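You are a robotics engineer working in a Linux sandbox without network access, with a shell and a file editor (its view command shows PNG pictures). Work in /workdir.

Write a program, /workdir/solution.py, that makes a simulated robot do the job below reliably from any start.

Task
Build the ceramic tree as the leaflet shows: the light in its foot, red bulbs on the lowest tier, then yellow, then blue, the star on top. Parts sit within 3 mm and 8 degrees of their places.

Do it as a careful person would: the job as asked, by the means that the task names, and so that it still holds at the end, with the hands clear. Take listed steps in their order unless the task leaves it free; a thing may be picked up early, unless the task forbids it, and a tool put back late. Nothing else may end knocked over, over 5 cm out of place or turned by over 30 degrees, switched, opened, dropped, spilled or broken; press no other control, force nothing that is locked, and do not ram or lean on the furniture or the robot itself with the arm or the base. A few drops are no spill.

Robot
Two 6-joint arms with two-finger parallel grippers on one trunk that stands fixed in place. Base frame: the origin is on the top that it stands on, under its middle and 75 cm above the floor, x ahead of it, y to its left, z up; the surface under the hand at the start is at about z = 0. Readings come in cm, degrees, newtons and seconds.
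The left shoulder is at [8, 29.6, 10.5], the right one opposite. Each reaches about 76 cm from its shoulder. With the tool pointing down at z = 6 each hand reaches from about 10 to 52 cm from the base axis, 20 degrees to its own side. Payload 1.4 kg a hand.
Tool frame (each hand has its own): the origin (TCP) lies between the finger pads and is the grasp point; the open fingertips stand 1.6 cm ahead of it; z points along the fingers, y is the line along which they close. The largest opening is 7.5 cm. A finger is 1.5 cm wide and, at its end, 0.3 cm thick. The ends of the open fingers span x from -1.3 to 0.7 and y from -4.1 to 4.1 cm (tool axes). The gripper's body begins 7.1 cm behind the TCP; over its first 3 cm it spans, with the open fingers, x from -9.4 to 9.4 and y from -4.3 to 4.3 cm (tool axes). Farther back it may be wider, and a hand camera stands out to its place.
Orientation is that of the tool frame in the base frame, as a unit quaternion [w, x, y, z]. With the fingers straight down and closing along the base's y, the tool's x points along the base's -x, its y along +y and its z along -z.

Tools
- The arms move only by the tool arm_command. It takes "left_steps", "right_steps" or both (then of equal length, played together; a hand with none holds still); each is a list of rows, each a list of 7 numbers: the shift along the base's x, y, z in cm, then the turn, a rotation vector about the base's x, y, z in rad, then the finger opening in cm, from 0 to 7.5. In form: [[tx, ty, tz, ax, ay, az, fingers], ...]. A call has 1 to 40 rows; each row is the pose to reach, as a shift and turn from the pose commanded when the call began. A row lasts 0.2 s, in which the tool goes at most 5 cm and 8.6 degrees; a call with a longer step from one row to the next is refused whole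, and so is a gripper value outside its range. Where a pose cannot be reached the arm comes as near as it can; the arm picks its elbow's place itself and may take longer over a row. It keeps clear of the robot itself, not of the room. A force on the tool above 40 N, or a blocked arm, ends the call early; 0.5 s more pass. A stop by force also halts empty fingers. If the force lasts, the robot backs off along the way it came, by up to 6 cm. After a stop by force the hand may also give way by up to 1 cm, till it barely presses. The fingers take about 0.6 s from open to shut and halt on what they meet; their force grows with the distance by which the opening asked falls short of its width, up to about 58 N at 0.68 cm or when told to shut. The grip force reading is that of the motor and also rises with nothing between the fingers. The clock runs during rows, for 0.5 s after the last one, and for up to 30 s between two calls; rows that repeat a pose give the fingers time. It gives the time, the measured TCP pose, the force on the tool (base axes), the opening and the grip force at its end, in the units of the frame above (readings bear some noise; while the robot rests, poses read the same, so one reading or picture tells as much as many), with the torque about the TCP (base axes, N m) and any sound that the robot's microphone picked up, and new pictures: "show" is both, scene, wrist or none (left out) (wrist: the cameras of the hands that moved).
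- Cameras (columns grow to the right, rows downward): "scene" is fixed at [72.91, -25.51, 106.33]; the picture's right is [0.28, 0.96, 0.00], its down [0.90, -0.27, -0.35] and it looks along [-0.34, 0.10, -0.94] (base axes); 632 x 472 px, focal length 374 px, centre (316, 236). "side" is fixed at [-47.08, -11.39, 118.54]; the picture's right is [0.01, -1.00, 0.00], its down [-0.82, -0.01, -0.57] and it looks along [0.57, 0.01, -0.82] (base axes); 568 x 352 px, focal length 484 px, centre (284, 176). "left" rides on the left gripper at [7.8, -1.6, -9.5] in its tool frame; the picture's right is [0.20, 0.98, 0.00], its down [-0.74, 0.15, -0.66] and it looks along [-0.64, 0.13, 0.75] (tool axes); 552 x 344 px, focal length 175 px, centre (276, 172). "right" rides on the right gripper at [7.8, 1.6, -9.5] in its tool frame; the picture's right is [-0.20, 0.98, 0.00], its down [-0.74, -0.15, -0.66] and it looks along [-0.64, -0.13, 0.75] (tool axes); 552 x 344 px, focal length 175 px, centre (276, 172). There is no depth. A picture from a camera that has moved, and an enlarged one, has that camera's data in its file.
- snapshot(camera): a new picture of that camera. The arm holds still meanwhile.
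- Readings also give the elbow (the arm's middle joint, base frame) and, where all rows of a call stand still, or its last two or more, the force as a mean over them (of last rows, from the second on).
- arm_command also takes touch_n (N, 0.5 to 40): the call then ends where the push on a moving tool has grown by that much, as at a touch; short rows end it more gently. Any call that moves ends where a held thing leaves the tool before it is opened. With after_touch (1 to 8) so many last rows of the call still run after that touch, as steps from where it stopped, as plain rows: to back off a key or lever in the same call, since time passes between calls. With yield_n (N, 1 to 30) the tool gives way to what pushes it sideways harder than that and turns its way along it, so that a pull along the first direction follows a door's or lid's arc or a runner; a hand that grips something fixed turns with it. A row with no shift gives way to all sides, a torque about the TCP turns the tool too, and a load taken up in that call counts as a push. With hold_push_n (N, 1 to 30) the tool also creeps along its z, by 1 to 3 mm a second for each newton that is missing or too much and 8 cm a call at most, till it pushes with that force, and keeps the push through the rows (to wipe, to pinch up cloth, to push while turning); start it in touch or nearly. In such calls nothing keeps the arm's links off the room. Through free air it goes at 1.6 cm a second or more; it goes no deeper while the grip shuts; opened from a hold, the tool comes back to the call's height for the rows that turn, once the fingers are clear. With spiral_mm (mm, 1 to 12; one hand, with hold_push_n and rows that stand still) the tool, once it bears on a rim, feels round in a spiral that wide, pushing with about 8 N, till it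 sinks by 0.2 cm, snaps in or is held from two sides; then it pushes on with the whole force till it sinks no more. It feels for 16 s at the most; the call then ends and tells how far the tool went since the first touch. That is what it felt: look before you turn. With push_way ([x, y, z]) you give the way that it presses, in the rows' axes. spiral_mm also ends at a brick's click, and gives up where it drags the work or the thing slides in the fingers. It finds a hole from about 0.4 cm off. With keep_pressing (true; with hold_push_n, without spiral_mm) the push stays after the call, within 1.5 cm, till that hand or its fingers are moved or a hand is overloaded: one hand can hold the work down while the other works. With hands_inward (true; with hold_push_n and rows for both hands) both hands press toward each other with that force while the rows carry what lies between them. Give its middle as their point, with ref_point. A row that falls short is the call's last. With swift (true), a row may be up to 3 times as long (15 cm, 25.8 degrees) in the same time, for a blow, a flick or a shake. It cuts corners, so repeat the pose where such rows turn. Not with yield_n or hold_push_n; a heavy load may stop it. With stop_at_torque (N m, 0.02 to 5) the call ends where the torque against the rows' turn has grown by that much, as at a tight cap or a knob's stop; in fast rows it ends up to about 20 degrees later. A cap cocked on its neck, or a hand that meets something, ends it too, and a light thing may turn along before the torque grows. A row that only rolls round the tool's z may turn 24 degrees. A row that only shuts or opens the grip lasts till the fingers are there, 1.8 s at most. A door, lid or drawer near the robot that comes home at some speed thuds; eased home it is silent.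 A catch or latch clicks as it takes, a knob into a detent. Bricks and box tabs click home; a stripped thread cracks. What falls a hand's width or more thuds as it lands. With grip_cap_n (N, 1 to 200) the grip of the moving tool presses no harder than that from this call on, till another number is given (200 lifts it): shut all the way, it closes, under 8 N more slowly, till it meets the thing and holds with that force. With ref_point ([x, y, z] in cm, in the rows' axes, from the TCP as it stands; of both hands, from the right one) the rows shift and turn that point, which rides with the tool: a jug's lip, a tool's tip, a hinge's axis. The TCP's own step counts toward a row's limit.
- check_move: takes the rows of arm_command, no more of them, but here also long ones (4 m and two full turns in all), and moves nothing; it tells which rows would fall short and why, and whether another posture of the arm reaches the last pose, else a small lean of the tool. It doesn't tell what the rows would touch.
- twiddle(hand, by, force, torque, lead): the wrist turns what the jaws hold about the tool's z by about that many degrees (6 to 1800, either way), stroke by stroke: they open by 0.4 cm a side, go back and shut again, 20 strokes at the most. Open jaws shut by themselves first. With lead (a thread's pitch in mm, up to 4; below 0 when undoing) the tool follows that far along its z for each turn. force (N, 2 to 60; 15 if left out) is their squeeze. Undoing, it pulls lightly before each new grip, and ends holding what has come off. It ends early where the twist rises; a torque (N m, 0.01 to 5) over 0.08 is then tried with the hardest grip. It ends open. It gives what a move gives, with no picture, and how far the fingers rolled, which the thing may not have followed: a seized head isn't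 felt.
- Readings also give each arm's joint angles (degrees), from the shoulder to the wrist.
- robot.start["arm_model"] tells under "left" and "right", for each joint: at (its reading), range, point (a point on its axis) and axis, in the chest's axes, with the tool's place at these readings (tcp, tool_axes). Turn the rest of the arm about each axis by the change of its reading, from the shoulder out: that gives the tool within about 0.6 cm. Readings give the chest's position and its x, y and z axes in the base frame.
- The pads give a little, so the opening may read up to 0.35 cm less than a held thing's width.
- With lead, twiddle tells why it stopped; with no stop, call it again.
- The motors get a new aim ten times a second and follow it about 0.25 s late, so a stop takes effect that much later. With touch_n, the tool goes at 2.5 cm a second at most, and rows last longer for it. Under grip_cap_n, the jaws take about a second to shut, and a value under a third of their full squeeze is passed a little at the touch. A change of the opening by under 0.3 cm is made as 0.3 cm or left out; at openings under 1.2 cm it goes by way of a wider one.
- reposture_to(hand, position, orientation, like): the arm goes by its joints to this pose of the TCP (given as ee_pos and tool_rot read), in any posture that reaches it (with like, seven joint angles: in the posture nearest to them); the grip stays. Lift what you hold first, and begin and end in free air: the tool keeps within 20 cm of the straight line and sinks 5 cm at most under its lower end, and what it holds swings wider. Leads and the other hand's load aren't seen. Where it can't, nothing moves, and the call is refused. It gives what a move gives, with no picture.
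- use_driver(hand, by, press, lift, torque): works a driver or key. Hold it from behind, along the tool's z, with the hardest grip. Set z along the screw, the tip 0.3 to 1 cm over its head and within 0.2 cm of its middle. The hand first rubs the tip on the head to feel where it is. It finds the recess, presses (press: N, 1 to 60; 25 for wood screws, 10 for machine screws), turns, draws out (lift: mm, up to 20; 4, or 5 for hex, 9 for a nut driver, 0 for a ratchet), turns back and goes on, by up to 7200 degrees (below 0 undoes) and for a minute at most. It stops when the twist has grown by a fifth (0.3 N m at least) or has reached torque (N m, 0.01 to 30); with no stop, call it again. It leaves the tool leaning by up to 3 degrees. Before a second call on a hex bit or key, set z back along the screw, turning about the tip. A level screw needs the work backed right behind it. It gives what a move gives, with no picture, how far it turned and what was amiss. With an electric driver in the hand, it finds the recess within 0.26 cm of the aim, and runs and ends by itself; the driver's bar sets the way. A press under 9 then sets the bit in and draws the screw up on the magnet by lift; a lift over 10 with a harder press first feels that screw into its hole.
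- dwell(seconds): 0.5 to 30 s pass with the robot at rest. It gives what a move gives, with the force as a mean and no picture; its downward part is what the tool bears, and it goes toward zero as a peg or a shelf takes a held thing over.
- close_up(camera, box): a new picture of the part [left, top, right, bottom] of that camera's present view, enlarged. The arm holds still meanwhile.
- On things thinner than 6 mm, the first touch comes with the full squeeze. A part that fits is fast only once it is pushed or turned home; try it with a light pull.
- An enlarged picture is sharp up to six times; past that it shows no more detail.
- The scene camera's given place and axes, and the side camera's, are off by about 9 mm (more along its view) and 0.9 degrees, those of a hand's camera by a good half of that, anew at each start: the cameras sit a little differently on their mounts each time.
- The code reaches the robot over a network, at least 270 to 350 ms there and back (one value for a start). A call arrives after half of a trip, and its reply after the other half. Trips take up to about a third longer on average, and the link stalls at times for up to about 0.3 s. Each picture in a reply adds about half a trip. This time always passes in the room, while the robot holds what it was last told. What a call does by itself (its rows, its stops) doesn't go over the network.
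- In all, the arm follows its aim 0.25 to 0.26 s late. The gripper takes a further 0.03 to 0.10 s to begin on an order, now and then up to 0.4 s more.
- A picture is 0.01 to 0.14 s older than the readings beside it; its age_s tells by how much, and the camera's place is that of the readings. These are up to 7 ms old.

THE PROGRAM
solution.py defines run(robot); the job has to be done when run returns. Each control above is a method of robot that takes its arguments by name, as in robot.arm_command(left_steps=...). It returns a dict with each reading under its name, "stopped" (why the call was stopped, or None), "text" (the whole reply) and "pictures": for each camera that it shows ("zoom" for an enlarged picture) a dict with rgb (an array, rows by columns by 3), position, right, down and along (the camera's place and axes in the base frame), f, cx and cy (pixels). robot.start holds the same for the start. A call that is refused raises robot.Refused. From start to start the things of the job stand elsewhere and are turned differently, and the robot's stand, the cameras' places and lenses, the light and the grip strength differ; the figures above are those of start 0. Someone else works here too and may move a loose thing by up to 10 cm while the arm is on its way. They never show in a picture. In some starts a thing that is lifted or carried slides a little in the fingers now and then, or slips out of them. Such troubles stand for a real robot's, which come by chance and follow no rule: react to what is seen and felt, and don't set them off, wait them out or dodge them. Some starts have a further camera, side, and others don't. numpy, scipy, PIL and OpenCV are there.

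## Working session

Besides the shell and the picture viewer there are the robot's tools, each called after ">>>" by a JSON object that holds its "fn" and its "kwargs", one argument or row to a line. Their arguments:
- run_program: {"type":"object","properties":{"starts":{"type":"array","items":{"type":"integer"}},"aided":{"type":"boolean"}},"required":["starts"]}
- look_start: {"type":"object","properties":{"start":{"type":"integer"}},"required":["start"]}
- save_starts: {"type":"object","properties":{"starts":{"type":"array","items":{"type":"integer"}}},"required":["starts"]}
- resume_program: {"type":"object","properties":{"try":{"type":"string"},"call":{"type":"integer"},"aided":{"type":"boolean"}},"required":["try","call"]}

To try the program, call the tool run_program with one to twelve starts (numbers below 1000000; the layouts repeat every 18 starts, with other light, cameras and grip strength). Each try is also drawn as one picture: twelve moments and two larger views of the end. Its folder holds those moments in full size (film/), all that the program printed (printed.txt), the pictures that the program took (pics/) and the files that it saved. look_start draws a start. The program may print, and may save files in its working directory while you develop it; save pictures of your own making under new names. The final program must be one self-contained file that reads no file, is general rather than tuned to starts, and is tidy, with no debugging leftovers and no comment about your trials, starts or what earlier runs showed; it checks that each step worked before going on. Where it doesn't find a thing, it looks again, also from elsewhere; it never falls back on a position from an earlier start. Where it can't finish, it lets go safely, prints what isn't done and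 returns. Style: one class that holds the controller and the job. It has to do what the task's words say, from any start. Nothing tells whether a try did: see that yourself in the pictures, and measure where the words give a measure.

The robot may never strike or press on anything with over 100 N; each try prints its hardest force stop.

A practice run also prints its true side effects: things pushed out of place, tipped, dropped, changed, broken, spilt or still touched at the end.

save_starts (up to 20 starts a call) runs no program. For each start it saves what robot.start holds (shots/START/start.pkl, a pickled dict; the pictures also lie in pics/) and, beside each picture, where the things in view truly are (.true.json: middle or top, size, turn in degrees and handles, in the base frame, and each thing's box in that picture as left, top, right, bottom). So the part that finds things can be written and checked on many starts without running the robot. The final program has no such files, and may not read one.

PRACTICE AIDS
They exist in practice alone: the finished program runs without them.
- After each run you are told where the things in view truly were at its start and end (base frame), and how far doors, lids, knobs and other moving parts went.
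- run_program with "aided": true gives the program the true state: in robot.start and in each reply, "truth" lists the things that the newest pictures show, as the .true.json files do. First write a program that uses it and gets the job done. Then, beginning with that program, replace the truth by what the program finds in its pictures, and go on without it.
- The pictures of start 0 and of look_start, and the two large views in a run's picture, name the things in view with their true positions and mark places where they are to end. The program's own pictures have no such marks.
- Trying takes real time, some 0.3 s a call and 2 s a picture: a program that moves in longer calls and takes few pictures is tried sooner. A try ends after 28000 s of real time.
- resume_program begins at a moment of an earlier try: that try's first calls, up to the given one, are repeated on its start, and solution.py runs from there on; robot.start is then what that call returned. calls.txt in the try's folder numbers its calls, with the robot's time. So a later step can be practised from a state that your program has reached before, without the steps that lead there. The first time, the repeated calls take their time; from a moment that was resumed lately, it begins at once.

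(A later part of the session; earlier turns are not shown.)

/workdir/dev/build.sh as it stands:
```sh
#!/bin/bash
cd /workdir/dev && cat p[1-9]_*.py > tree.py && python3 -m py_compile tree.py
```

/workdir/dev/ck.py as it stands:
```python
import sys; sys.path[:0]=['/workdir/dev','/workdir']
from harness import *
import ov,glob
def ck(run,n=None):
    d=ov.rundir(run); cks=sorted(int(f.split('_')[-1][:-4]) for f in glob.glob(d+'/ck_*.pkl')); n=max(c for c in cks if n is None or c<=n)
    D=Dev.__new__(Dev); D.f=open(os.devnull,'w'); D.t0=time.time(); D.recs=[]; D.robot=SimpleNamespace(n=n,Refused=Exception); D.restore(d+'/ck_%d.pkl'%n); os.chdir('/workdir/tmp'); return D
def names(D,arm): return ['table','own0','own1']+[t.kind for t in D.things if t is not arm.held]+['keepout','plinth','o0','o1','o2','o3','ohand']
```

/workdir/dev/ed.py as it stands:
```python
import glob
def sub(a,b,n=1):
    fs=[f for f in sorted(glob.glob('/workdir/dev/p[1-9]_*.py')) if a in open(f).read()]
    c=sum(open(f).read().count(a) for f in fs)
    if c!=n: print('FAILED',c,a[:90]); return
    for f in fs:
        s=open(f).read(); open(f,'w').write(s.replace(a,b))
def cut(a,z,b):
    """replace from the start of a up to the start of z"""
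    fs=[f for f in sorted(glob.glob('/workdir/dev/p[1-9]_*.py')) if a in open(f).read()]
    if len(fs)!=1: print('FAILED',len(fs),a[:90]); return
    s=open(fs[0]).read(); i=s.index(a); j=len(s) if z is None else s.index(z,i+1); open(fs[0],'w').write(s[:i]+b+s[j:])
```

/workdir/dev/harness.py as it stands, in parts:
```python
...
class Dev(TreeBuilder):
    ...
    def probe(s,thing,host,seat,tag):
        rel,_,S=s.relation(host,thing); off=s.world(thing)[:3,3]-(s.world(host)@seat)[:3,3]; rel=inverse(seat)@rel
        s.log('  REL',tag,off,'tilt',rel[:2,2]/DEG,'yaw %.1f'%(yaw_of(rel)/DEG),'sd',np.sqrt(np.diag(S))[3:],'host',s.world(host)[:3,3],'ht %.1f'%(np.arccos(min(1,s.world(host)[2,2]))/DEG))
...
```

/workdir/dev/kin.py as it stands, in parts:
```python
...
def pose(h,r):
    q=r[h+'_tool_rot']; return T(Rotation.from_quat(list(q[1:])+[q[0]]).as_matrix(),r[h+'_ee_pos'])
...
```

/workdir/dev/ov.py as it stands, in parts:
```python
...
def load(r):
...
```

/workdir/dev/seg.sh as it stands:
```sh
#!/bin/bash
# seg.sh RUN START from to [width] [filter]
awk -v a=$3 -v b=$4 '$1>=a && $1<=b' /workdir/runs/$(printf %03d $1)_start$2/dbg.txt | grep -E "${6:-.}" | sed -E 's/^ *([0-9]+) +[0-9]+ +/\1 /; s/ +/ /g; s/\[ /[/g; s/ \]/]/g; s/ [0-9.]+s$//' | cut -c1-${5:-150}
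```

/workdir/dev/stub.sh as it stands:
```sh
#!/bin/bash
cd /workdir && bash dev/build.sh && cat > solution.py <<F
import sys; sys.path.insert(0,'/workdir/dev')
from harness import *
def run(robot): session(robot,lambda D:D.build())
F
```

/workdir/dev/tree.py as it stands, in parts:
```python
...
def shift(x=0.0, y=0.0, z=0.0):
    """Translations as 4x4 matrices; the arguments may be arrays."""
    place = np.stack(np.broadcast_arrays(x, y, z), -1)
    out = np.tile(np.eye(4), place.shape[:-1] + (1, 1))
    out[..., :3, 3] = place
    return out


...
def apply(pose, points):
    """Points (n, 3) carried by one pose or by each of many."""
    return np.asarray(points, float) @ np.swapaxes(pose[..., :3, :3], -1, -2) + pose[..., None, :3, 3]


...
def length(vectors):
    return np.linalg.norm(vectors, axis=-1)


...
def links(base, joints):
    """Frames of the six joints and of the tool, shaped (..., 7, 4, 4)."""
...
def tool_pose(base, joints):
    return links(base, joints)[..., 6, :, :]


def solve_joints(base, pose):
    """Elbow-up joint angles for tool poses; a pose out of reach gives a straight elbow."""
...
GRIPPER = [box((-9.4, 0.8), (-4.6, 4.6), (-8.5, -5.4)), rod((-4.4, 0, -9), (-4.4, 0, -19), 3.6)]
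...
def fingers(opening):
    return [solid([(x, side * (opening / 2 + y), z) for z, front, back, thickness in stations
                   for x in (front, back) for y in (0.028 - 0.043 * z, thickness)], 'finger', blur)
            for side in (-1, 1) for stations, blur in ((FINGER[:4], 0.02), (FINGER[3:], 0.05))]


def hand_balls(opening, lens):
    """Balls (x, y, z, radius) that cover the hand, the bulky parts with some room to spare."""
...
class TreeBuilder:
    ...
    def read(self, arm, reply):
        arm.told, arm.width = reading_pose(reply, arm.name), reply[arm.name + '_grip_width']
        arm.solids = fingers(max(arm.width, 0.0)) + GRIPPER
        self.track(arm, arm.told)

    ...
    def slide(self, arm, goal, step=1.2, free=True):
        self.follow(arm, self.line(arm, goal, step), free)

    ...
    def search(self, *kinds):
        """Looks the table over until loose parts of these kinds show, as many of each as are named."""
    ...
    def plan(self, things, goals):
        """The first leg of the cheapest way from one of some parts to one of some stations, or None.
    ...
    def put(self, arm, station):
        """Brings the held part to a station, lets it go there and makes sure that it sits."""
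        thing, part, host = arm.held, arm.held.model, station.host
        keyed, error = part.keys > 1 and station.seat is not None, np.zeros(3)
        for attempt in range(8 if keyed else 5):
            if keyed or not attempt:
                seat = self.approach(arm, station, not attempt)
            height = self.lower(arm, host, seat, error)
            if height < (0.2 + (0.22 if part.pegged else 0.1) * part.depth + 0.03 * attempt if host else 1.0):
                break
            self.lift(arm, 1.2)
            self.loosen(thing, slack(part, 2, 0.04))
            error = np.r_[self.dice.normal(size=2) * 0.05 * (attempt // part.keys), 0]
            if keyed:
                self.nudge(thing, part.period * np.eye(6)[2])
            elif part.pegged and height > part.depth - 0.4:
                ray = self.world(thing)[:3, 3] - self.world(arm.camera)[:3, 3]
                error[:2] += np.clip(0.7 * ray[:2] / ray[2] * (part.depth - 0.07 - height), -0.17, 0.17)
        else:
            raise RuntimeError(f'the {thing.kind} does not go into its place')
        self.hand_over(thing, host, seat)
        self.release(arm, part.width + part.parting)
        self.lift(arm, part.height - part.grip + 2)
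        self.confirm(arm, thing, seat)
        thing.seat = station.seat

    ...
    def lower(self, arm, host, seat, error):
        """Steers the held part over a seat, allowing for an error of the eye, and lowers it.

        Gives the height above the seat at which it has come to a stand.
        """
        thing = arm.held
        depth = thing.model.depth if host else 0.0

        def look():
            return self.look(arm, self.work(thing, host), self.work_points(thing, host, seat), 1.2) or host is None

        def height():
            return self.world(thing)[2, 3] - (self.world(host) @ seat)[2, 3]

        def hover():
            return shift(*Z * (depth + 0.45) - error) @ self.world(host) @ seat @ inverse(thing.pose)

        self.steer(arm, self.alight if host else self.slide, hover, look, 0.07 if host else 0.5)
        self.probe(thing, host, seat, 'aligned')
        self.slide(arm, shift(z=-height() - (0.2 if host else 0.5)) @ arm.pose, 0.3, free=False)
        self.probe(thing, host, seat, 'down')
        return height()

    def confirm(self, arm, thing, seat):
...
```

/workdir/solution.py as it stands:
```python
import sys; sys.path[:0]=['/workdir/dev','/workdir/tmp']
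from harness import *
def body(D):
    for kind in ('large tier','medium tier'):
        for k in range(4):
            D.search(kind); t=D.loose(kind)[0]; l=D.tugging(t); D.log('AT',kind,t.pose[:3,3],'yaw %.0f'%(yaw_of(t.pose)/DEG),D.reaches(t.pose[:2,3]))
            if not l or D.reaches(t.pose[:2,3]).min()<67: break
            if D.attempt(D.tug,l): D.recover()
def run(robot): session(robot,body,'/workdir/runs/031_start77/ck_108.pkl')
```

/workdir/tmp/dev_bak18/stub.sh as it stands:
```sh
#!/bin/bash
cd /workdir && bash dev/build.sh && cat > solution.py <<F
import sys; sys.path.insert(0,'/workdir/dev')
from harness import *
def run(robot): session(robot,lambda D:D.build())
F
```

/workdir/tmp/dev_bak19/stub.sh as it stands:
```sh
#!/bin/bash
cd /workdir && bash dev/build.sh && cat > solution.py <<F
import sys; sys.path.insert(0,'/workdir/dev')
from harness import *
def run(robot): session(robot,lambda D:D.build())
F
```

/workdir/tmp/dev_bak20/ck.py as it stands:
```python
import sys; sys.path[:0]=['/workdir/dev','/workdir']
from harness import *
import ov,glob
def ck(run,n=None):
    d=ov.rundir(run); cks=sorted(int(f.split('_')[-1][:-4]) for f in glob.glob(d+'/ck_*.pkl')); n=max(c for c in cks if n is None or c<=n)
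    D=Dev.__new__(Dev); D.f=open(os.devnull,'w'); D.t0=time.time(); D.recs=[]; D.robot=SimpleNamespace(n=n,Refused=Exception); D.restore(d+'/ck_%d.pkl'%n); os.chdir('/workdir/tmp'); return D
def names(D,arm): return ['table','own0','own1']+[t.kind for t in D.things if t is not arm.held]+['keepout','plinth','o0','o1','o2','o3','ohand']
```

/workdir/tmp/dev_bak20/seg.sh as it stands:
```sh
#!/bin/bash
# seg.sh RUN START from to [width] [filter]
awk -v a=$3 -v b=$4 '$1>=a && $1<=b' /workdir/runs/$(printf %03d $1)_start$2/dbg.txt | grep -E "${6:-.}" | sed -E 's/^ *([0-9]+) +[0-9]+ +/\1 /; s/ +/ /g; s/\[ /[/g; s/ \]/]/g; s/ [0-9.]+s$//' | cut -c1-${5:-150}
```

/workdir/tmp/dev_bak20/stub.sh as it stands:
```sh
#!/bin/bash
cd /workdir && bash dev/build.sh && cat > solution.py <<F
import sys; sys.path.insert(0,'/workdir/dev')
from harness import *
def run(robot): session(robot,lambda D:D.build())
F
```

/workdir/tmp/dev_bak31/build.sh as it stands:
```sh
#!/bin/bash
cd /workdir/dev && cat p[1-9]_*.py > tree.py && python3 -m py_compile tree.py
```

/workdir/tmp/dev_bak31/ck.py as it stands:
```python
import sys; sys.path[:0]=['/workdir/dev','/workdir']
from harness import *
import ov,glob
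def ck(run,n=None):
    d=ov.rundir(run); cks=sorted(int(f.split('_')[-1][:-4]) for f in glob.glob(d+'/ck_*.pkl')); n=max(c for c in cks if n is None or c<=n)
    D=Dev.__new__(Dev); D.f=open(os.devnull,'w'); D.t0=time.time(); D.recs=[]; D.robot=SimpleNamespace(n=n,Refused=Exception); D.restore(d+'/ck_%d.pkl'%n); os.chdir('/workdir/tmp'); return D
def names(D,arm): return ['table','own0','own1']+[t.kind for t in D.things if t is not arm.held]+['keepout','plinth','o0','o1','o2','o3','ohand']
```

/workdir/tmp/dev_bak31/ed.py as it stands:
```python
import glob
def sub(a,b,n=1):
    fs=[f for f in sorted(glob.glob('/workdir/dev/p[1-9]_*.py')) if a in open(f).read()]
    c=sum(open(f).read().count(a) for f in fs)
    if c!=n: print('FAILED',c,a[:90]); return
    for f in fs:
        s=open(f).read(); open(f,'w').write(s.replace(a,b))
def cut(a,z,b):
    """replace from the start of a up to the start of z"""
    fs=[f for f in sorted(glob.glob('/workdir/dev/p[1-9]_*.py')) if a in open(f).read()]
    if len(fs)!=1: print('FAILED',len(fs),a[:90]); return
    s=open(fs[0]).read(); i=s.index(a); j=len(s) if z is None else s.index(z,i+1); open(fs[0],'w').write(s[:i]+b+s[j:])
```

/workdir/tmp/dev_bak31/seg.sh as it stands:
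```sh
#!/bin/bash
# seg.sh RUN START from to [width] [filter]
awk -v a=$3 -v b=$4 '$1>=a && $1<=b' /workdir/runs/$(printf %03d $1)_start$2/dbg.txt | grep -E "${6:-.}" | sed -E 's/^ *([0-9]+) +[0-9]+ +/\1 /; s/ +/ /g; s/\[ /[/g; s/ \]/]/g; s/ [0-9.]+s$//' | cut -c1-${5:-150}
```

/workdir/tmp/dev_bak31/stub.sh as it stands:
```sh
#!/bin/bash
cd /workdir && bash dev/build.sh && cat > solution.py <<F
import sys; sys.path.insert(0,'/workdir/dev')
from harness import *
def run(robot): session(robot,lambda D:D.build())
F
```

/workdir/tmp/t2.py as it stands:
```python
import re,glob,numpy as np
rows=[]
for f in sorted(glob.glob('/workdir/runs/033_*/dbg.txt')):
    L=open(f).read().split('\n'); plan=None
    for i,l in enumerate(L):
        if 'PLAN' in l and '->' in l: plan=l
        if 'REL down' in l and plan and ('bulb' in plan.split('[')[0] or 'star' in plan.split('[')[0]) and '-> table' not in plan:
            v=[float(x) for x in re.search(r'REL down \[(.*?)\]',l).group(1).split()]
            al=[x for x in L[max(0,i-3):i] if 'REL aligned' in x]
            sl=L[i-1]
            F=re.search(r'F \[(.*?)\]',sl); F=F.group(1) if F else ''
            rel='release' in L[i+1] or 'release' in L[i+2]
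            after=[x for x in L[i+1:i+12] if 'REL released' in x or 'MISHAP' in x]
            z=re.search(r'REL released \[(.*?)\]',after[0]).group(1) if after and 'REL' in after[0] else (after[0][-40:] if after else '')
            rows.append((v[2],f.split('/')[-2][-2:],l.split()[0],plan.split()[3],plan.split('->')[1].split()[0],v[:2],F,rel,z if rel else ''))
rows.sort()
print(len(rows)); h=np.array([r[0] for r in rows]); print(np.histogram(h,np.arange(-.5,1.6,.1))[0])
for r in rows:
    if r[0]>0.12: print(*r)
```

```bash
cd /workdir; cat >> tmp/t2.py <<'E'
print()
import collections
c=collections.Counter(int(float(r[6].split()[2])) for r in rows if r[0]<=0.2 and r[6]); print(sorted(c.items()))
print([(r[0],r[1],r[2],r[6]) for r in rows if r[0]<=.2 and r[6] and float(r[6].split()[2])>4])
E
python3 tmp/t2.py | tail -2; cat dev/p3_filter.py
```

```text
[(0, 9), (1, 18), (2, 34), (3, 32), (4, 21), (5, 4)]
[(-0.05, '82', '250', ' 0. -1.  5.'), (-0.04, '88', '276', '-1. -1.  5.'), (-0.0, '90', '293', ' 2. -0.  5.'), (0.18, '87', '258', '1. 1. 5.')]


# ---------------------------------------------------------------- the builder

SLOTS = 56
LEG = 6.0
HANDY_REACH = 62.0
PATIENCE = 36
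ANYWHERE = 40.0
TILTS = np.arange(-90, 91, 7.5) * DEG
JOINT_OFFSET = np.array([1.2, 1.5, 1.5, 3.0, 1.5, 3.0]) * DEG
JOINT_PLAY, DRIFT = 0.12 * DEG, 0.06 * DEG
BASE_LEAN, BASE_OFFSET = turn(1, -0.8 * DEG), (0.3 * DEG, 0.5 * DEG, 0.0, 0.6, 0.6, 0.3)
GROUND = np.array([(x, y, 1.0) for x in range(-8, 86, 4) for y in range(-72, 73, 4)])


def spread_of(tilt, yaw, across, along):
    """The covariance of a twist from deviations in degrees and cm, about and along x, y and z."""
    return np.diag([tilt * DEG, tilt * DEG, yaw * DEG, across, across, along]) ** 2


def slack(part, tilt, slide):
    """The covariance of a part that may have pivoted and slid between the fingers."""
    carry = adjoint(shift(z=part.grip + 0.4))
    return carry @ spread_of(tilt, tilt / 2 if part.period else 0.1, slide, slide) @ carry.T


def cheapest(legs):
    return min((leg for leg in legs if leg and np.isfinite(leg.cost)), key=lambda leg: leg.cost, default=None)


def picture_pose(picture):
    pose = shift(*picture['position'])
    pose[:3, :3] = Rotation.from_matrix(np.c_[picture['right'], picture['down'], picture['along']]).as_matrix()
    return pose


def reading_pose(reply, name):
    pose = shift(*reply[name + '_ee_pos'])
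    pose[:3, :3] = Rotation.from_quat(np.roll(reply[name + '_tool_rot'], -1)).as_matrix()
    return pose


class TreeBuilder:
    """Keeps an estimate of the scene, steers the arms by it and does the job.

    A step that goes wrong raises RuntimeError; the job then recovers and plans anew.
    """

    def __init__(self, robot):
        self.robot = robot
        self.spread = np.zeros((6 * SLOTS, 6 * SLOTS))
        self.arms, self.cameras, self.things = [], [], []
        self.dice = np.random.default_rng(0)
        self.places, self.last_loss = [(6.0, -30.0), (6.0, 30.0)], (30.0, 0.0)
        for name, side in (('left', 1), ('right', -1)):
            self.add_arm(name, side)
        for name, picture in robot.start['pictures'].items():
            arm = next((arm for arm in self.arms if arm.name == name), None)
            given = inverse(reading_pose(robot.start, name)) @ picture_pose(picture) if arm else picture_pose(picture)
            camera = self.add(self.cameras, given, spread_of(0.4, 0.4, 0.4, 0.8) * (1 if arm else 5), arm,
                              name=name, given=given.copy(), picture=picture, gains=white_balance(picture['rgb']))
            if arm:
                arm.camera = camera
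                self.read_picture(arm, picture)

    # ------------------------------------------------------------ the estimate

    def add(self, group, pose, spread, parent=None, **traits):
        """Takes a body into the filter; its pose is told in its parent's frame."""
        taken = {body.slot + k for body in self.arms + self.cameras + self.things for k in range(body.own.shape[1])}
        slot = min(set(range(6 * SLOTS)) - taken)
        body = SimpleNamespace(identity=object(), slot=slot, pose=pose, parent=parent, own=np.eye(6, len(spread)),
                               **traits)
        self.spread[self.span(body)] = self.spread[:, self.span(body)] = 0
        self.loosen(body, spread)
        group.append(body)
        return body

    def add_arm(self, name, side):
        """An arm's errors are lasting and passing ones of its joints, and those of its base's pose."""
        mount = shift(6.0, 30.0 * side)
        reading = solve_joints(mount, reading_pose(self.robot.start, name))
        spread = np.diag(np.r_[JOINT_OFFSET, [JOINT_PLAY] * 6, BASE_OFFSET] ** 2)
        arm = self.add(self.arms, None, spread, name=name, mount=mount, errors=np.zeros(18), reading=reading,
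                       command=reading.copy(), rest=reading, sag=np.zeros(6), lead=0.0, barred=[], held=None,
                       opening=7.5, sums=np.eye(6, 7) * (0, 0, 0, 0.1, 0.1, 0.1, 0))
        self.read(arm, self.robot.start)

    def add_thing(self, kind, pose, spread):
        return self.add(self.things, pose, spread, kind=kind, model=MODELS[kind], solids=MODELS[kind].solids,
                        seat=None, sightings=0, failures=0)

    def forget(self, thing):
        for guest in self.guests(thing):
            self.forget(guest)
        self.things.remove(thing)

    def lose(self, thing):
        """Forgets a part that has gone, but for the place from which to seek it."""
        self.last_loss = self.world(thing)[:2, 3]
        self.forget(thing)

    def guests(self, host):
        return [thing for thing in self.things if thing.parent is host]

    def root(self, thing):
        """The thing at the bottom of a stack."""
        return self.root(thing.parent) if thing.parent in self.things else thing

    def one(self, kind):
        """The best known thing of a kind, or None."""
        return max((thing for thing in self.things if thing.kind == kind), default=None,
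                   key=lambda thing: (thing.seat is not None, len(self.guests(thing)), thing.sightings))

    @staticmethod
    def span(body):
        return slice(body.slot, body.slot + body.own.shape[1])

    def world(self, body):
        return np.eye(4) if body is None else self.world(body.parent) @ body.pose

    def rates(self, body):
        """How a body's pose, in its own frame, depends on the filter's errors."""
        if body is None:
            return np.zeros((6, 6 * SLOTS))
        rates = adjoint(inverse(body.pose)) @ self.rates(body.parent)
        rates[:, self.span(body)] += body.own
        return rates

    def relation(self, frame, body):
        """A body's pose in another's frame, with its rates and its covariance."""
        pose = inverse(self.world(frame)) @ self.world(body)
        rates = self.rates(body) - adjoint(inverse(pose)) @ self.rates(frame)
        return pose, rates, rates @ self.spread @ rates.T

    def loosen(self, body, spread):
        self.spread[self.span(body), self.span(body)] += spread

    def nudge(self, body, twist):
        """Moves a body's estimate; its errors turn along with its frame."""
        step = motion(twist)
        body.pose = body.pose @ step
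        back = np.kron(np.eye(2), step[:3, :3].T)
        self.spread[self.span(body)] = back @ self.spread[self.span(body)]
        self.spread[:, self.span(body)] = self.spread[:, self.span(body)] @ back.T

    def absorb(self, rates, spread, change, information):
        """The Kalman step, from the change that a picture has made to one relative pose."""
        cross = self.spread @ rates.T
        step = cross @ np.linalg.solve(spread, change)
        self.spread -= cross @ np.linalg.solve(np.eye(6) + information @ spread, information) @ cross.T
        self.spread = (self.spread + self.spread.T) / 2
        for arm in self.arms:
            arm.errors += step[self.span(arm)]
            self.refresh(arm)
        for body in self.cameras + self.things:
            self.nudge(body, step[self.span(body)])

    def rehome(self, thing, parent, pose, kept, spread):
        """Hands a thing over to a new parent at a new pose; the kept projection of its error stays."""
        rates = kept @ self.relation(parent, thing)[1]
        self.spread[self.span(thing)] = rates @ self.spread
        self.spread[:, self.span(thing)] = self.spread @ rates.T
        thing.parent, thing.pose = parent, pose
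        self.loosen(thing, spread)

    def take_over(self, arm, thing):
        """Makes a part that the fingers have closed on, and so centred, a part of the hand."""
        pose = self.relation(arm, thing)[0]
        pose[1, 3] -= apply(pose, [Z * thing.model.grip])[0, 1]
        self.rehome(thing, arm, pose, np.eye(6), slack(thing.model, 3, 0.07))
        arm.held = thing

    def hand_over(self, thing, host, seat):
        """Takes a part that was let go of to be near its seat."""
        self.rehome(thing, host, seat, np.zeros((6, 6)), spread_of(3, 3 if thing.model.period else 0.1, 0.15, 0.3))

    def measure(self, frame, body, offset, noise):
        """Takes in that a body lies by a twist off its estimate in another's frame, true to within some noise."""
        _, rates, spread = self.relation(frame, body)
        self.absorb(rates, spread, spread @ np.linalg.solve(spread + noise, offset), np.linalg.inv(noise))

    def pin(self, thing, seat):
        """Counts on a part's being in its seat, within the play that it has there."""
        play = spread_of(2 if thing.model.pegged else 0.4, 3, 0.04 if thing.parent else 1.0, 0.03)
        self.measure(thing.parent, thing, twist_of(inverse(thing.pose) @ seat), play)

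    def doubt(self, frame, body):
        """How well a body's place in another's frame is known, in cm."""
        return np.sqrt(np.trace(self.relation(frame, body)[2][3:, 3:]))

    def refresh(self, arm):
        arm.joints = arm.reading + arm.errors[:6] + arm.errors[6:12]
        arm.base = arm.mount @ BASE_LEAN @ motion(arm.errors[12:])
        arm.frames = links(arm.base, arm.joints)
        arm.pose = arm.frames[6]
        axes = np.array([sign * frame[:3, axis] for frame, (axis, sign) in zip(arm.frames, JOINT_AXES)])
        screws = np.c_[axes, np.cross(arm.frames[:6, :3, 3], axes)].T
        arm.own = adjoint(inverse(arm.pose)) @ np.c_[screws, screws, adjoint(arm.base)]

    def track(self, arm, pose):
        """Takes in a reading of the tool; the farther a joint has moved, the less its error is known."""
        reading = solve_joints(arm.mount, pose)
        moved = abs(reading - arm.reading)
        kept = np.r_[np.ones(6), np.exp(-(moved + 0.2 * moved.max()) / (4 * DEG)), np.ones(6)]
        self.spread[self.span(arm)] *= kept[:, None]
        self.spread[:, self.span(arm)] *= kept
        self.loosen(arm, np.diag((1 - kept ** 2) * JOINT_PLAY ** 2 + (np.arange(18) < 6) * moved.max() * DRIFT ** 2))
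        arm.reading, arm.errors = reading, arm.errors * kept
        self.refresh(arm)

    def read(self, arm, reply):
        arm.told, arm.width = reading_pose(reply, arm.name), reply[arm.name + '_grip_width']
        arm.solids = fingers(max(arm.width, 0.0)) + GRIPPER
        self.track(arm, arm.told)

    def read_picture(self, arm, picture):
        """Takes in a hand camera's place, which is steadier than the tool's reading but off by a constant shift."""
        seen, rows = picture_pose(picture), np.c_[arm.told[:3, :3], np.eye(3)]
        arm.sums += rows.T @ np.c_[rows, seen[:3, 3] - arm.told[:3, 3]]
        arm.camera.given[:3, 3], arm.offset = np.linalg.solve(arm.sums[:, :6], arm.sums[:, 6]).reshape(2, 3)
        self.track(arm, shift(*-arm.offset) @ seen @ inverse(arm.camera.given))
```

```bash
cd /workdir/dev; python3 - <<'E'
from ed import *
sub("""        arm.solids = fingers(max(arm.width, 0.0)) + GRIPPER
""","""        arm.solids, arm.push = fingers(max(arm.width, 0.0)) + GRIPPER, reply[arm.name + '_contact_force'][2]
""")
sub("""            height = self.lower(arm, host, seat, error)
            if height < (0.2 + (0.22 if part.pegged else 0.1) * part.depth + 0.03 * attempt if host else 1.0):
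                break
""","""            height, push = self.lower(arm, host, seat, error)
            allowed = 0.45 - 0.05 * max(push, 0) if part.pegged else 0.2 + 0.1 * part.depth
            if height < (allowed + 0.03 * attempt if host else 1.0):
                break
""")
sub("""        Gives the height above the seat at which it has come to a stand.
""","""        Gives the height above the seat at which it has come to a stand, and the force that it has met with.
""")
sub("""        self.slide(arm, shift(z=-height() - (0.2 if host else 0.5)) @ arm.pose, 0.3, free=False)
        self.probe(thing, host, seat, 'down')
        return height()
""","""        unloaded = arm.push
        self.slide(arm, shift(z=-height() - (0.2 if host else 0.5)) @ arm.pose, 0.3, free=False)
        self.probe(thing, host, seat, 'down')
        return height(), arm.push - unloaded
""")
E
cd ..; bash dev/build.sh; bash dev/seg.sh 33 85 160 200 190 | grep -v " pic " | head -60
```

```text
160 alight [-0.44 0.15 -0.55] miss [0.08 0.1 -0.19] F [-0. -0. 0.] w 1.08
162 alight [-0.05 -0.13 0.16] miss [-0.1 0.1 -0.28] F [-1. 1. 0.] w 1.08
164 alight [0.15 -0.11 0.25] miss [0.07 -0.03 0.05] F [1. -0. 0.] w 1.08
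165 REL aligned [0.06 -0.01 1.57] tilt [0.18 0.1] yaw 0.1 sd [0.06 0.02 0.05] host [31.31 -2.78 4.01] ht 0.1
166 slide [0. -0. -1.77] miss [0.03 -0.01 0.18] F [-0. 1. 3.] w 1.08
166 REL down [0.1 -0.02 -0.02] tilt [0.19 -0.01] yaw 0.1 sd [0.09 0.08 0.1] host [31.31 -2.78 4.01] ht 0.1
167 release -> 1.77 [-0.01 0.09 0.04]
168 slide [0. 0. 4.08] miss [-0.02 0.12 -0.28] F [-2. 0. -1.] w 1.77
169 REL released [0.01 0.04 0.01] tilt [-0.16 0.02] yaw 0.0 sd [0.1 0.04 0.14] host [31.31 -2.79 4.01] ht 0.1
169 PLAN red bulb [11.4 20.5 -0.] right tilt 45 cost 6.1 -> large tier 2 [36.4 -7.9 4.7]
170 route left [23.7 47.3 40.9] [39. -25. 75. 65. -2. -0.] miss [-0.01 0.14 -0.01]
172 route right [11.7 19.8 8.4] [78. 28. 85. 31. -29. -32.] miss [0. -0.35 -0.6]
173 SWAY 0.38 deg 0.19 cm
176 TEXT right hand out of reach, approached as far as the arm can: row 4 (row 4: the arm would meet the robot's body; short by 0.8 cm and 0.0 degrees)
176 MISHAP advance RuntimeError the right arm falls short
177 slide [-0. 0. 4.] miss [0.21 -0.08 -1.32] F [1. 1. -1.] w 2.76
177 PLAN red bulb [11.4 20.5 -0.] right tilt 45 cost 7.8 -> large tier 2 [36.4 -7.9 4.7]
178 route right [11.6 20.1 9.7] [76. 33. 73. 46. -38. -49.] miss [-0.14 -0.08 0.73]
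179 SWAY 0.30 deg 0.02 cm
180 TEXT right hand out of reach, approached as far as the arm can: row 5 (row 5: the arm would meet the robot's body; short by 1.2 cm and 0.0 degrees)
180 MISHAP advance RuntimeError the right arm falls short
181 slide [-0. -0. 4.] miss [0.15 -0.12 -1.19] F [-1. -1. -1.] w 2.76
181 PLAN red bulb [11.5 20.5 -0.] right tilt 52 cost 9.5 -> large tier 2 [36.4 -7.8 4.7]
182 route right [12. 20.2 9.5] [73. 42. 60. 60. -51. -68.] miss [0.06 -0.03 0.61]
183 SWAY 0.29 deg 0.03 cm
184 TEXT right hand out of reach, approached as far as the arm can: row 4 (row 4: the arm would meet the robot's body; short by 0.4 cm and 0.0 degrees)
184 MISHAP advance RuntimeError the right arm falls short
185 slide [-0. -0. 4.] miss [0.2 -0.24 -0.81] F [-1. -3. -1.] w 2.76
185 PLAN red bulb [11.5 20.5 -0.] right tilt -22 cost 11.4 -> large tier 2 [36.4 -7.8 4.7]
187 route right [11.8 20.4 9.2] [73. 48. 50. 77. -22. 104.] miss [-0.02 0.17 0.31]
188 FLIP blue bulb
190 TEXT right hand out of reach, approached as far as the arm can: row 5 (row 5: the arm would meet the robot's body; short by 0.7 cm and 0.0 degrees)
190 slide [-0.14 -0.19 -3.79] miss [0.09 -0.08 0.11] F [0. 1. 0.] w 2.76
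192 TEXT right hand out of reach, approached as far as the arm can: row 2 (row 2: the arm would meet the robot's body; short by 0.7 cm and 1.0 degrees)
192 MISHAP advance RuntimeError the right arm falls short
193 slide [-0. -0. 4.] miss [0.03 -0.01 0.02] F [-0. 0. -1.] w 2.76
193 PLAN red bulb [11.4 20.5 -0.] right tilt 52 cost 14.1 -> large tier 2 [36.4 -7.9 4.7]
195 route right [11.3 20. 9.8] [84. 17. 103. 7. -6. -3.] miss [-0.14 0.09 0.87]
197 slide [0.01 -0.1 -4.51] miss [-0.03 -0.26 0.36] F [-0. -0. 0.] w 2.76
199 TEXT right hand out of reach, approached as far as the arm can: row 2 (row 2: the arm would meet the robot's body; short by 1.0 cm and 0.0 degrees)
199 MISHAP advance RuntimeError the right arm falls short
200 slide [-0. 0. 4.] miss [0.09 -0.16 -1.01] F [-1. -1. -2.] w 2.76
200 PLAN red bulb [11.4 20.5 -0.] right tilt -30 cost 16.4 -> large tier 2 [36.4 -7.9 4.7]
```

```bash
cd /workdir; export OMP_NUM_THREADS=1; grep -h "out of reach" runs/0{19,27,28,31,33}_*/dbg.txt | sed 's/.*(row [0-9]*: //; s/; short.*//' | sort | uniq -c; grep -n "out of reach" runs/0{19,27,28,31,33}_*/dbg.txt | awk '{print $1,$2,$5}' | sed 's/runs.//; s/.dbg.txt:[0-9]*://' | tr '\n' ';'; echo; grep -n "PLINTH\|^LIMBS\|^KEEP_OUT\|^STAND\|^GRIPPER" -A3 dev/p2_things.py | head -50; head -c 600 runs/033_start85/calls.txt; sed -n 176p runs/033_start85/calls.txt | cut -c1-600
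```

```text
      1  229   563 MISHAP advance LookupError the large tier is out of reach
     11 joint 4 at its end (1 is at the shoulder)
      2 the arm is stretched
     10 the arm would meet the robot's body
027_start54 287 right;027_start54 288 right;027_start54 408 right;027_start56 384 right;027_start56 385 right;027_start59 229 advance;027_start60 134 right;027_start60 135 right;027_start67 221 right;027_start67 227 right;027_start67 243 left;027_start67 504 left;031_start78 587 right;033_start79 492 right;033_start85 176 right;033_start85 180 right;033_start85 184 right;033_start85 190 right;033_start85 192 right;033_start85 199 right;033_start85 219 right;033_start85 224 right;033_start86 158 right;033_start86 368 right;
202:GRIPPER = [box((-9.4, 0.8), (-4.6, 4.6), (-8.5, -5.4)), rod((-4.4, 0, -9), (-4.4, 0, -19), 3.6)]
203:LIMBS = [[lathe([(5.0, 0), (5.0, 14)], sides=8)], [rod((0, 0, 0), (0, 0, UPPER_ARM), 4.2)],
204-         [rod((0, 0, 0), (4, 0, FOREARM_RISE), 4.2), rod((4, 0, FOREARM_RISE), (FOREARM, 0, FOREARM_RISE), 3.8)],
205-         [rod((0, 0, 0), (WRIST, 0, 0), 4.5)]]
206:STAND = [lathe([(4.8, 0), (4.8, 5.5)], sides=12), rod((0, 0, 5), (-19, 0, 59), 2.8),
207-         rod((-16, -4, 68), (-16, 4, 68), 7.0)] + [box((2.4, 9.6), (y - 10, y + 10), (0, 0.6)) for y in (-30, 30)]
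208-
209-# The arms keep this far from the stand and from each other's base.
210:KEEP_OUT = STAND + [lathe([(6.0, 0), (6.0, 7.5)], sides=12), rod((0, 0, 5), (-19, 0, 59), 4.0)]
211:PLINTH = [lathe([(9.5, 0), (9.5, 12)], sides=12)]
212-
213-
214-def fingers(opening):
1 3.8 s arm_command
2 7.8 s arm_command
3 8.1 s close_up
4 9.1 s close_up
5 9.8 s close_up
6 10.4 s close_up
7 11.3 s close_up
8 12.1 s close_up
9 12.8 s close_up
10 13.5 s close_up
11 14.3 s close_up
12 15.0 s close_up
13 15.7 s close_up
14 16.3 s close_up
15 17.0 s close_up
16 17.5 s close_up
17 18.3 s close_up
18 18.9 s close_up
19 24.1 s arm_command
20 24.4 s close_up
21 25.0 s snapshot
22 30.6 s arm_command
23 31.0 s close_up
24 31.5 s snapshot
25 35.8 s arm_command
26 39.9 s arm_command
27 40.2 s close_up
28 40.8 s snapshot
29 44.6 s arm_command
30 48.1 s arm_command
31 51.2 s arm_comman176 297.8 s arm_commandgrep: runs/028_*/dbg.txt: No such file or directory
grep: runs/028_*/dbg.txt: No such file or directory
```

```bash
cd /workdir; export OMP_NUM_THREADS=1; bash dev/seg.sh 33 85 200 240 170 "route|TEXT|PLAN|slide|alight|grip" | head -40; cat > tmp/t1.py <<'E'
import sys; sys.path[:0]=['/workdir/dev']
from ck import *
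import pickle
R=pickle.load(open('/workdir/runs/033_start85/recs.pkl','rb'))
D=ck('33:85',169)
arm=D.arms[1]; nm=names(D,arm)
for n,dz in ((175,-3.0),(179,-3.5),(183,-3.8),(189,-3.1),(191,-1),(198,-1)):
    r=max((r for r in R if r['n']<=n and r['cam']=='right'),key=lambda r:r['n'])
    rd,er,w=r['arms'][1]; P=shift(z=dz)@tool_pose(arm.mount,rd); j=solve_joints(arm.mount,P)
    F=links(arm.mount,j); o=D.arms[0]
    b=hand_balls(2.8,arm.camera.pose[:3,3]); W=apply(P,b[:,:3])
    d=length(W[:,:2]-(6,30))-b[:,3]; m=d.argmin()
    print(n,(j/DEG).round(0),P[:3,3],'z',P[:3,2],'dist to other axis %.1f'%d[m],b[m],W[m],'tcp %.1f'%length(P[:2,3]-(6,30)),'elbow',F[2,:3,3],'wrist',F[4,:3,3])
E
python3 tmp/t1.py
```

```text
200 slide [-0. 0. 4.] miss [0.09 -0.16 -1.01] F [-1. -1. -2.] w 2.76
200 PLAN red bulb [11.4 20.5 -0.] right tilt -30 cost 16.4 -> large tier 2 [36.4 -7.9 4.7]
202 route right [12.4 20.9 7.6] [71. 64. 27. 89. -31. 84.] miss [0.41 0.55 0.3]
205 slide [-0.56 -0.71 -0.79] miss [-0.24 -0.4 -0.73] F [1. 2. -1.] w 2.76
207 slide [0.23 0.46 0.78] miss [0.31 0.55 1.12] F [0. 1. 0.] w 2.76
211 slide [-0.14 -0.46 -0.85] miss [-0.27 -0.62 -0.75] F [0. -1. -1.] w 2.76
213 slide [0.28 0.59 0.74] miss [0.22 0.49 0.77] F [-2. -4. 0.] w 2.76
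215 slide [-0.18 -0.56 -0.88] miss [-0.28 -0.38 -0.62] F [1. 2. -0.] w 2.76
217 slide [0.23 0.46 0.67] miss [-0.04 -0.11 0.04] F [-1. -3. -1.] w 2.76
219 TEXT right hand out of reach, approached as far as the arm can: row 5 (row 5: the arm would meet the robot's body; short by 0.8 cm and 0.0 degrees)
220 slide [0. 0. 2.] miss [0.23 0.63 0.85] F [-1. -3. -0.] w 2.76
220 PLAN red bulb [11.4 20.5 -0.] right tilt -38 cost 18.5 -> large tier 2 [36.4 -7.9 4.7]
221 route right [12.1 19.8 8.7] [69. 45. 63. 66. -38. 100.] miss [0.13 -0.34 0.01]
224 TEXT right hand out of reach, approached as far as the arm can: row 4 (row 4: the arm would meet the robot's body; short by 1.0 cm and 0.0 degrees)
225 slide [-0. -0. 4.] miss [0.11 -0.04 -0.88] F [-1. -2. -1.] w 2.76
225 PLAN red bulb [11.4 20.5 -0.] left tilt 0 cost 23.9 -> board None [29. 15.2 0.6]
227 route right [26.1 -46.4 41.] [-41. -24. 72. 68. -1. -0.] miss [-0.46 0.13 0.32]
228 route left [11.5 20.3 9.] [-41. -27. 133. 74. 1. -41.] miss [-0.08 -0.14 0.2]
230 slide [0.07 0.06 -3.69] miss [0.17 -0.18 0.01] F [0. -0. 0.] w 2.76
232 alight [-0.14 0.15 -2.4] miss [0.01 0.04 -0.06] F [-1. -0. 1.] w 2.76
234 grip -> 1.05 23.3
235 slide [0. 0. 6.] miss [-0.05 0.1 0.14] F [-0. 0. -2.] w 1.05
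237 route left [29.1 15.1 8.4] [-31. 15. 99. 68. 1. -2.] miss [0.05 -0.06 -0.]
239 alight [0.03 0.09 -3.57] miss [0.03 -0.11 -0.03] F [1. -0. 0.] w 1.05
175 [ 78.  28.  91.  20. -28. -35.] [11.06 21.53  7.27] z [-0.33  0.67 -0.67] dist to other axis 7.7 [-7.9  0.  -7.   2.1] [10.2  21.09 17.78] tcp 9.9 elbow [  8.92 -15.83  33.77] wrist [14.83 12.79 21.59]
179 [ 76.  33.  80.  34. -37. -53.] [10.97 21.85  8.17] z [-0.49  0.57 -0.66] dist to other axis 7.0 [-7.9 -3.2 -7.   2.1] [12.14 23.23 19.05] tcp 9.5 elbow [  9.83 -14.09  32.65] wrist [16.62 14.08 22.44]
183 [ 73.  41.  69.  47. -50. -71.] [11.43 21.93  7.41] z [-0.66  0.46 -0.59] dist to other axis 7.8 [-7.9 -3.2 -7.   2.1] [13.07 23.01 18.27] tcp 9.7 elbow [ 11.71 -11.52  30.41] wrist [19.94 15.13 20.73]
189 [ 73.  47.  58.  65. -21. 101.] [11.1  21.71  7.5 ] z [-0.3   0.26 -0.92] dist to other axis 5.2 [  9.3    1.93 -12.95   1.6 ] [ 8.05 23.53 23.16] tcp 9.7 elbow [12.15 -9.71 28.62] wrist [19.83 15.68 21.04]
191 [ 73.  47.  61.  63. -21. 101.] [10.99 21.52  5.93] z [-0.31  0.25 -0.92] dist to other axis 5.2 [  9.3    1.93 -12.95   1.6 ] [ 8.04 23.54 21.59] tcp 9.8 elbow [12.13 -9.68 28.59] wrist [19.76 15.59 19.49]
198 [ 84.  20. 112.  -9.  -4.  -7.] [10.62 21.04  7.22] z [ 0.01  0.85 -0.53] dist to other axis 8.4 [-0.2   1.54  1.07  0.14] [ 9.08 22.01  6.72] tcp 10.1 elbow [  7.14 -19.19  35.37] wrist [10.15  9.28 19.76]
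```

```bash
cd /workdir; sed -i 's/PLINTH = \[lathe(\[(9.5, 0), (9.5, 12)\], sides=12)\]/PLINTH = [lathe([(11.5, 0), (11.5, 12)], sides=12)]/' dev/p2_things.py; bash dev/build.sh; bash dev/seg.sh 33 79 95 125 170 | grep -v " pic " | head -40; echo; bash dev/seg.sh 33 79 168 176 200 | head -20; echo;  bash dev/seg.sh 33 84 304 312 200 | head -20
```

```text
96 alight [0.15 0.08 -0.18] miss [0.12 -0.09 0.19] F [1. 0. -1.] w 3.59
98 alight [-0.08 0.09 -0.12] miss [-0.15 0.15 -0.29] F [-0. 0. -3.] w 3.59
100 alight [0.14 -0.06 0.29] miss [0.05 -0.01 0.06] F [-0. -0. -2.] w 3.59
101 REL aligned [0.08 -0. 2.1] tilt [0.06 0.02] yaw -0.1 sd [0.04 0.02 0.03] host [41.36 -19.01 -0.] ht 0.0
102 slide [0. 0. -2.3] miss [0.6 0.2 1.79] F [-2. -2. 5.] w 3.59
102 REL down [0.9 0.3 1.62] tilt [-2.38 0.28] yaw 0.3 sd [0.09 0.08 0.1] host [41.36 -19.01 -0.] ht 0.0
103 slide [0. 0. 1.2] miss [0.08 -0.01 -0.2] F [-1. -0. -4.] w 3.59
104 alight [-0.73 -0.21 -0.55] miss [-0.01 -0.1 0.09] F [-1. -0. -3.] w 3.59
106 alight [-0. 0.1 -0.07] miss [-0.04 0.05 -0.15] F [1. 1. -2.] w 3.59
107 REL aligned [-0.1 0.02 1.9] tilt [0.58 -0.35] yaw -0.2 sd [0.05 0.03 0.04] host [41.36 -19.02 -0.] ht 0.0
108 slide [0. 0. -2.1] miss [0.8 0.23 1.78] F [-2. -1. 5.] w 3.59
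108 REL down [0.95 0.34 1.61] tilt [-1.9 0.13] yaw 0.2 sd [0.09 0.08 0.1] host [41.36 -19.02 -0.] ht 0.0
109 slide [0. 0. 1.2] miss [0.25 -0.02 0.17] F [-0. -0. -5.] w 3.59
110 alight [-1.12 -0.29 -0.91] miss [-0.11 -0.04 -0.] F [-2. 0. -2.] w 3.59
112 alight [0.12 0.06 -0.01] miss [-0.06 0.02 -0.05] F [-0. -0. -3.] w 3.59
113 REL aligned [-0.16 -0.08 1.99] tilt [0.25 0.01] yaw -0.2 sd [0.05 0.03 0.03] host [41.36 -19.02 0.] ht 0.1
114 slide [0. 0. -2.19] miss [0.16 -0.07 1.74] F [-6. -2. 9.] w 3.59
114 REL down [0.1 -0.08 1.55] tilt [-1.01 -0.02] yaw -0.0 sd [0.09 0.07 0.09] host [41.36 -19.02 0.] ht 0.1
115 slide [0. -0. 1.2] miss [0.03 -0. -0.03] F [-0. 0. -3.] w 3.59
115 MISHAP advance RuntimeError the large tier does not go into its place
116 slide [0. 0. 4.] miss [0.13 0.01 0.12] F [0. 0. -3.] w 3.59
116 PLAN large tier [41.6 -19.1 10.8] right tilt 99 cost 2.0 -> foot 0 [41.4 -19. 4.]
117 route right [32.3 -4.5 15.4] [47. -6. 112. 33. 10. 13.] miss [-0.2 0.05 -0.19]
119 route right [41.2 -19.4 15.1] [13. -5. 112. 32. -12. -13.] miss [0.26 -0.11 -0.48]
120 square 30.1 -> 39.0 sd 1.4
121 alight [-0.2 0.01 -3.06] miss [-0.1 -0.16 0.18] F [0. 0. -2.] w 3.59
123 alight [0.13 0.14 -0.18] miss [-0.17 0.01 -0.19] F [-0. -2. -3.] w 3.59
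125 alight [0.14 0.05 0.22] miss [0.16 0.02 0.1] F [0. 0. -2.] w 3.59

168 pic right f349 large:0.86/3 medium:0.68/0 blue:1.00/0 blue:1.00/0
169 alight [0.13 -0.11 0.17] miss [-0.06 -0.12 -0.12] F [0. 0. 1.] w 5.16
170 pic right f347 large:0.82/0 !medium:0.62/0 blue:1.00/0 blue:1.00/0
171 grip -> 3.59 33.6
172 TEXT stopped in row 8 (right hand): the held thing left the tool; the commanded pose is now the measured one
172 MISHAP advance RuntimeError the right arm was stopped: stopped in row 8 (right hand): the held thing left the tool; the commanded pose is now the measured one
173 release -> 3.0 [-0.02 -0.04 -0.]
173 SEARCH large tier
174 pic right f174 foot:1.00/0 !medium:0.62/1 light:0.76/0 blue:0.83/0 !medium:0.13/7
175 route right [24.5 -46.7 40.7] [-40. -25. 75. 65. 0. -0.] miss [-0.18 -0.21 -0.13]
176 pic scene f1184 foot:0.97/0 medium:0.92/0 tip:0.71/0 light:0.85/0 yellow:1.00/0 yellow:1.00/0 red:0.92/0 red:0.92/0 red:0.92/0 blue:1.00/0 blue:0.92/0 blue:0.92/0 yellow:0.91/0 board:1.00/0 large:
176 PLAN large tier [44.1 -44. -0.] right tilt 22 cost 3.1 -> foot 0 [41.3 -18.9 4.]

304 pic left f384 small:0.95/1 large:0.64/0 foot:0.94/1 star:1.00/0 blue:1.00/0 blue:1.00/0 board:1.00/0
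305 grip -> 2.01 34.2
306 slide [0. 0. 6.] miss [0.04 -0.04 0.01] F [0. -0. -2.] w 2.01
307 pic left f385 !small:0.52/22 small:0.97/4 large:0.84/0 foot:0.97/0 medium:0.62/0 !tip:0.61/0 star:1.00/1 blue:1.00/0 blue:1.00/0 blue:1.00/0 red:0.73/0 !red:0.59/0 board:1.00/0
308 TEXT stopped in row 7 (left hand): the held thing left the tool; the commanded pose is now the measured one
308 MISHAP advance RuntimeError the left arm was stopped: stopped in row 7 (left hand): the held thing left the tool; the commanded pose is now the measured one
309 release -> 3.0 [-0.02 0.04 0.01]
309 SEARCH small tier
310 pic left f174 large:0.97/0 foot:0.78/0 medium:0.78/1 star:0.95/1 blue:0.91/1 blue:1.00/0 board:0.95/0
311 route left [25.8 46.4 40.6] [40. -25. 75. 65. -1. 0.] miss [-0.07 -0.08 0.08]
312 pic scene f974 !medium:0.31/1 !foot:0.07/0
```

```bash
cd /workdir; cat > tmp/slips.py <<'E'
import glob,re,sys
for f in sorted(glob.glob('/workdir/runs/*/dbg.txt')):
    L=open(f).read().split('\n'); plan=''; g=0; picks=0
    if int(f.split('/')[-2][:3])<int(sys.argv[1]): continue
    for i,l in enumerate(L):
        if 'PLAN' in l: plan=l
        if 'grip ->' in l: g=l.split()[0]; picks+=1
        if 'MISHAP' in l and ('left the tool' in l or 'slipped' in l):
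            nxt=[x for x in L[i:i+80] if 'PLAN' in x or 'MISHAP' in x][1:2]
            print(f.split('/')[-2],l.split()[0],'grip@',g,'pick#',picks,re.search(r'row \d+',l).group(0) if 'row' in l else '',plan[11:50],'=>',nxt[0][11:70] if nxt else '')
E
python3 tmp/slips.py 0
```

```text
015_start7 332 grip@ 329 pick# 12 row 9 PLAN small tier [16.9  9.1 -0. ] right  => 
018_start22 221 grip@ 218 pick# 3 row 5 PLAN large tier [ 52. -44.   0.] right  => PLAN large tier [ 51.4 -44.    0. ] right tilt 22 cost 3.3 
019_start43 70 grip@ 67 pick# 2 row 7 PLAN large tier [ 60.2 -46.3  -0. ] rig => PLAN large tier [ 59.8 -43.2  -0. ] right tilt 38 cost 3.5 
025_start5 56 grip@ 55 pick# 1 row 14  => MISHAP tug LookupError the medium tier is out of reach
027_start59 122 grip@ 121 pick# 3 row 1 PLAN tug large tier [ 78.8  -15.72  -0. => PLAN tug large tier [ 80.72 -16.19  -0.  ]
027_start59 142 grip@ 141 pick# 4 row 6 PLAN tug large tier [ 80.72 -16.19  -0. => PLAN tug large tier [ 81.41 -15.93  -0.  ]
027_start59 174 grip@ 141 pick# 4 row 1 PLAN tug large tier [ 81.4  -15.96   0. => MISHAP recover RuntimeError the right arm was stopped: stop
027_start59 175 grip@ 141 pick# 4 row 1 PLAN tug large tier [ 81.4  -15.96   0. => PLAN tug large tier [ 81.41 -15.96   0.  ]
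027_start59 191 grip@ 141 pick# 4 row 1 PLAN tug large tier [ 82.46 -15.63   0. => PLAN tug large tier [ 82.75 -15.68   0.  ]
027_start59 210 grip@ 141 pick# 4 row 1 PLAN tug large tier [ 84.12 -15.91  -0. => MISHAP recover RuntimeError the right arm was stopped: stop
027_start64 107 grip@ 0 pick# 0 row 3 PLAN foot [ 15.1 -10.    0. ] left tilt => PLAN light [29.1 -3.1  0. ] left tilt 15 cost 3.2 -> foot 0
031_start77 119 grip@ 118 pick# 4 row 14 PLAN tug large tier [ 79.2  -15.06   0. => PLAN tug large tier [ 79.46 -14.92  -0.  ]
031_start77 141 grip@ 140 pick# 5 row 21 PLAN tug large tier [ 79.46 -14.92  -0. => PLAN tug large tier [ 76.91 -13.41  -0.  ]
031_start77 188 grip@ 187 pick# 7 row 12 PLAN large tier [ 72.2 -14.   -0. ] rig => MISHAP advance LookupError no large tier can be brought to 
033_start79 172 grip@ 171 pick# 3 row 8 PLAN large tier [ 44. -44.  -0.] right  => PLAN large tier [ 44.1 -44.   -0. ] right tilt 22 cost 3.1 
033_start84 308 grip@ 305 pick# 12 row 7 PLAN small tier [23.5 40.4  0. ] left t => PLAN small tier [25.4 37.2 -0. ] left tilt 38 cost 4.6 -> m
033_start96 124 grip@ 123 pick# 4 row 15 PLAN tug large tier [79.22 -9.67 -0.01] => PLAN tug large tier [78.98 -9.44 -0.  ] pull 13.1 cost -8.6
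037_start96 123 grip@ 0 pick# 0 row 1 PLAN tug large tier [79.22 -9.67 -0.01] => PLAN tug large tier [79.21 -9.67 -0.01] pull 13.3 cost -11.
037_start96 142 grip@ 140 pick# 1 row 7 PLAN tug large tier [80.16 -8.82 -0.  ] => 
```

```bash
cd /workdir; bash dev/stub.sh; cat solution.py; cp -r dev tmp/dev_bak45
```

```text
import sys; sys.path.insert(0,'/workdir/dev')
from harness import *
def run(robot): session(robot,lambda D:D.build())
```

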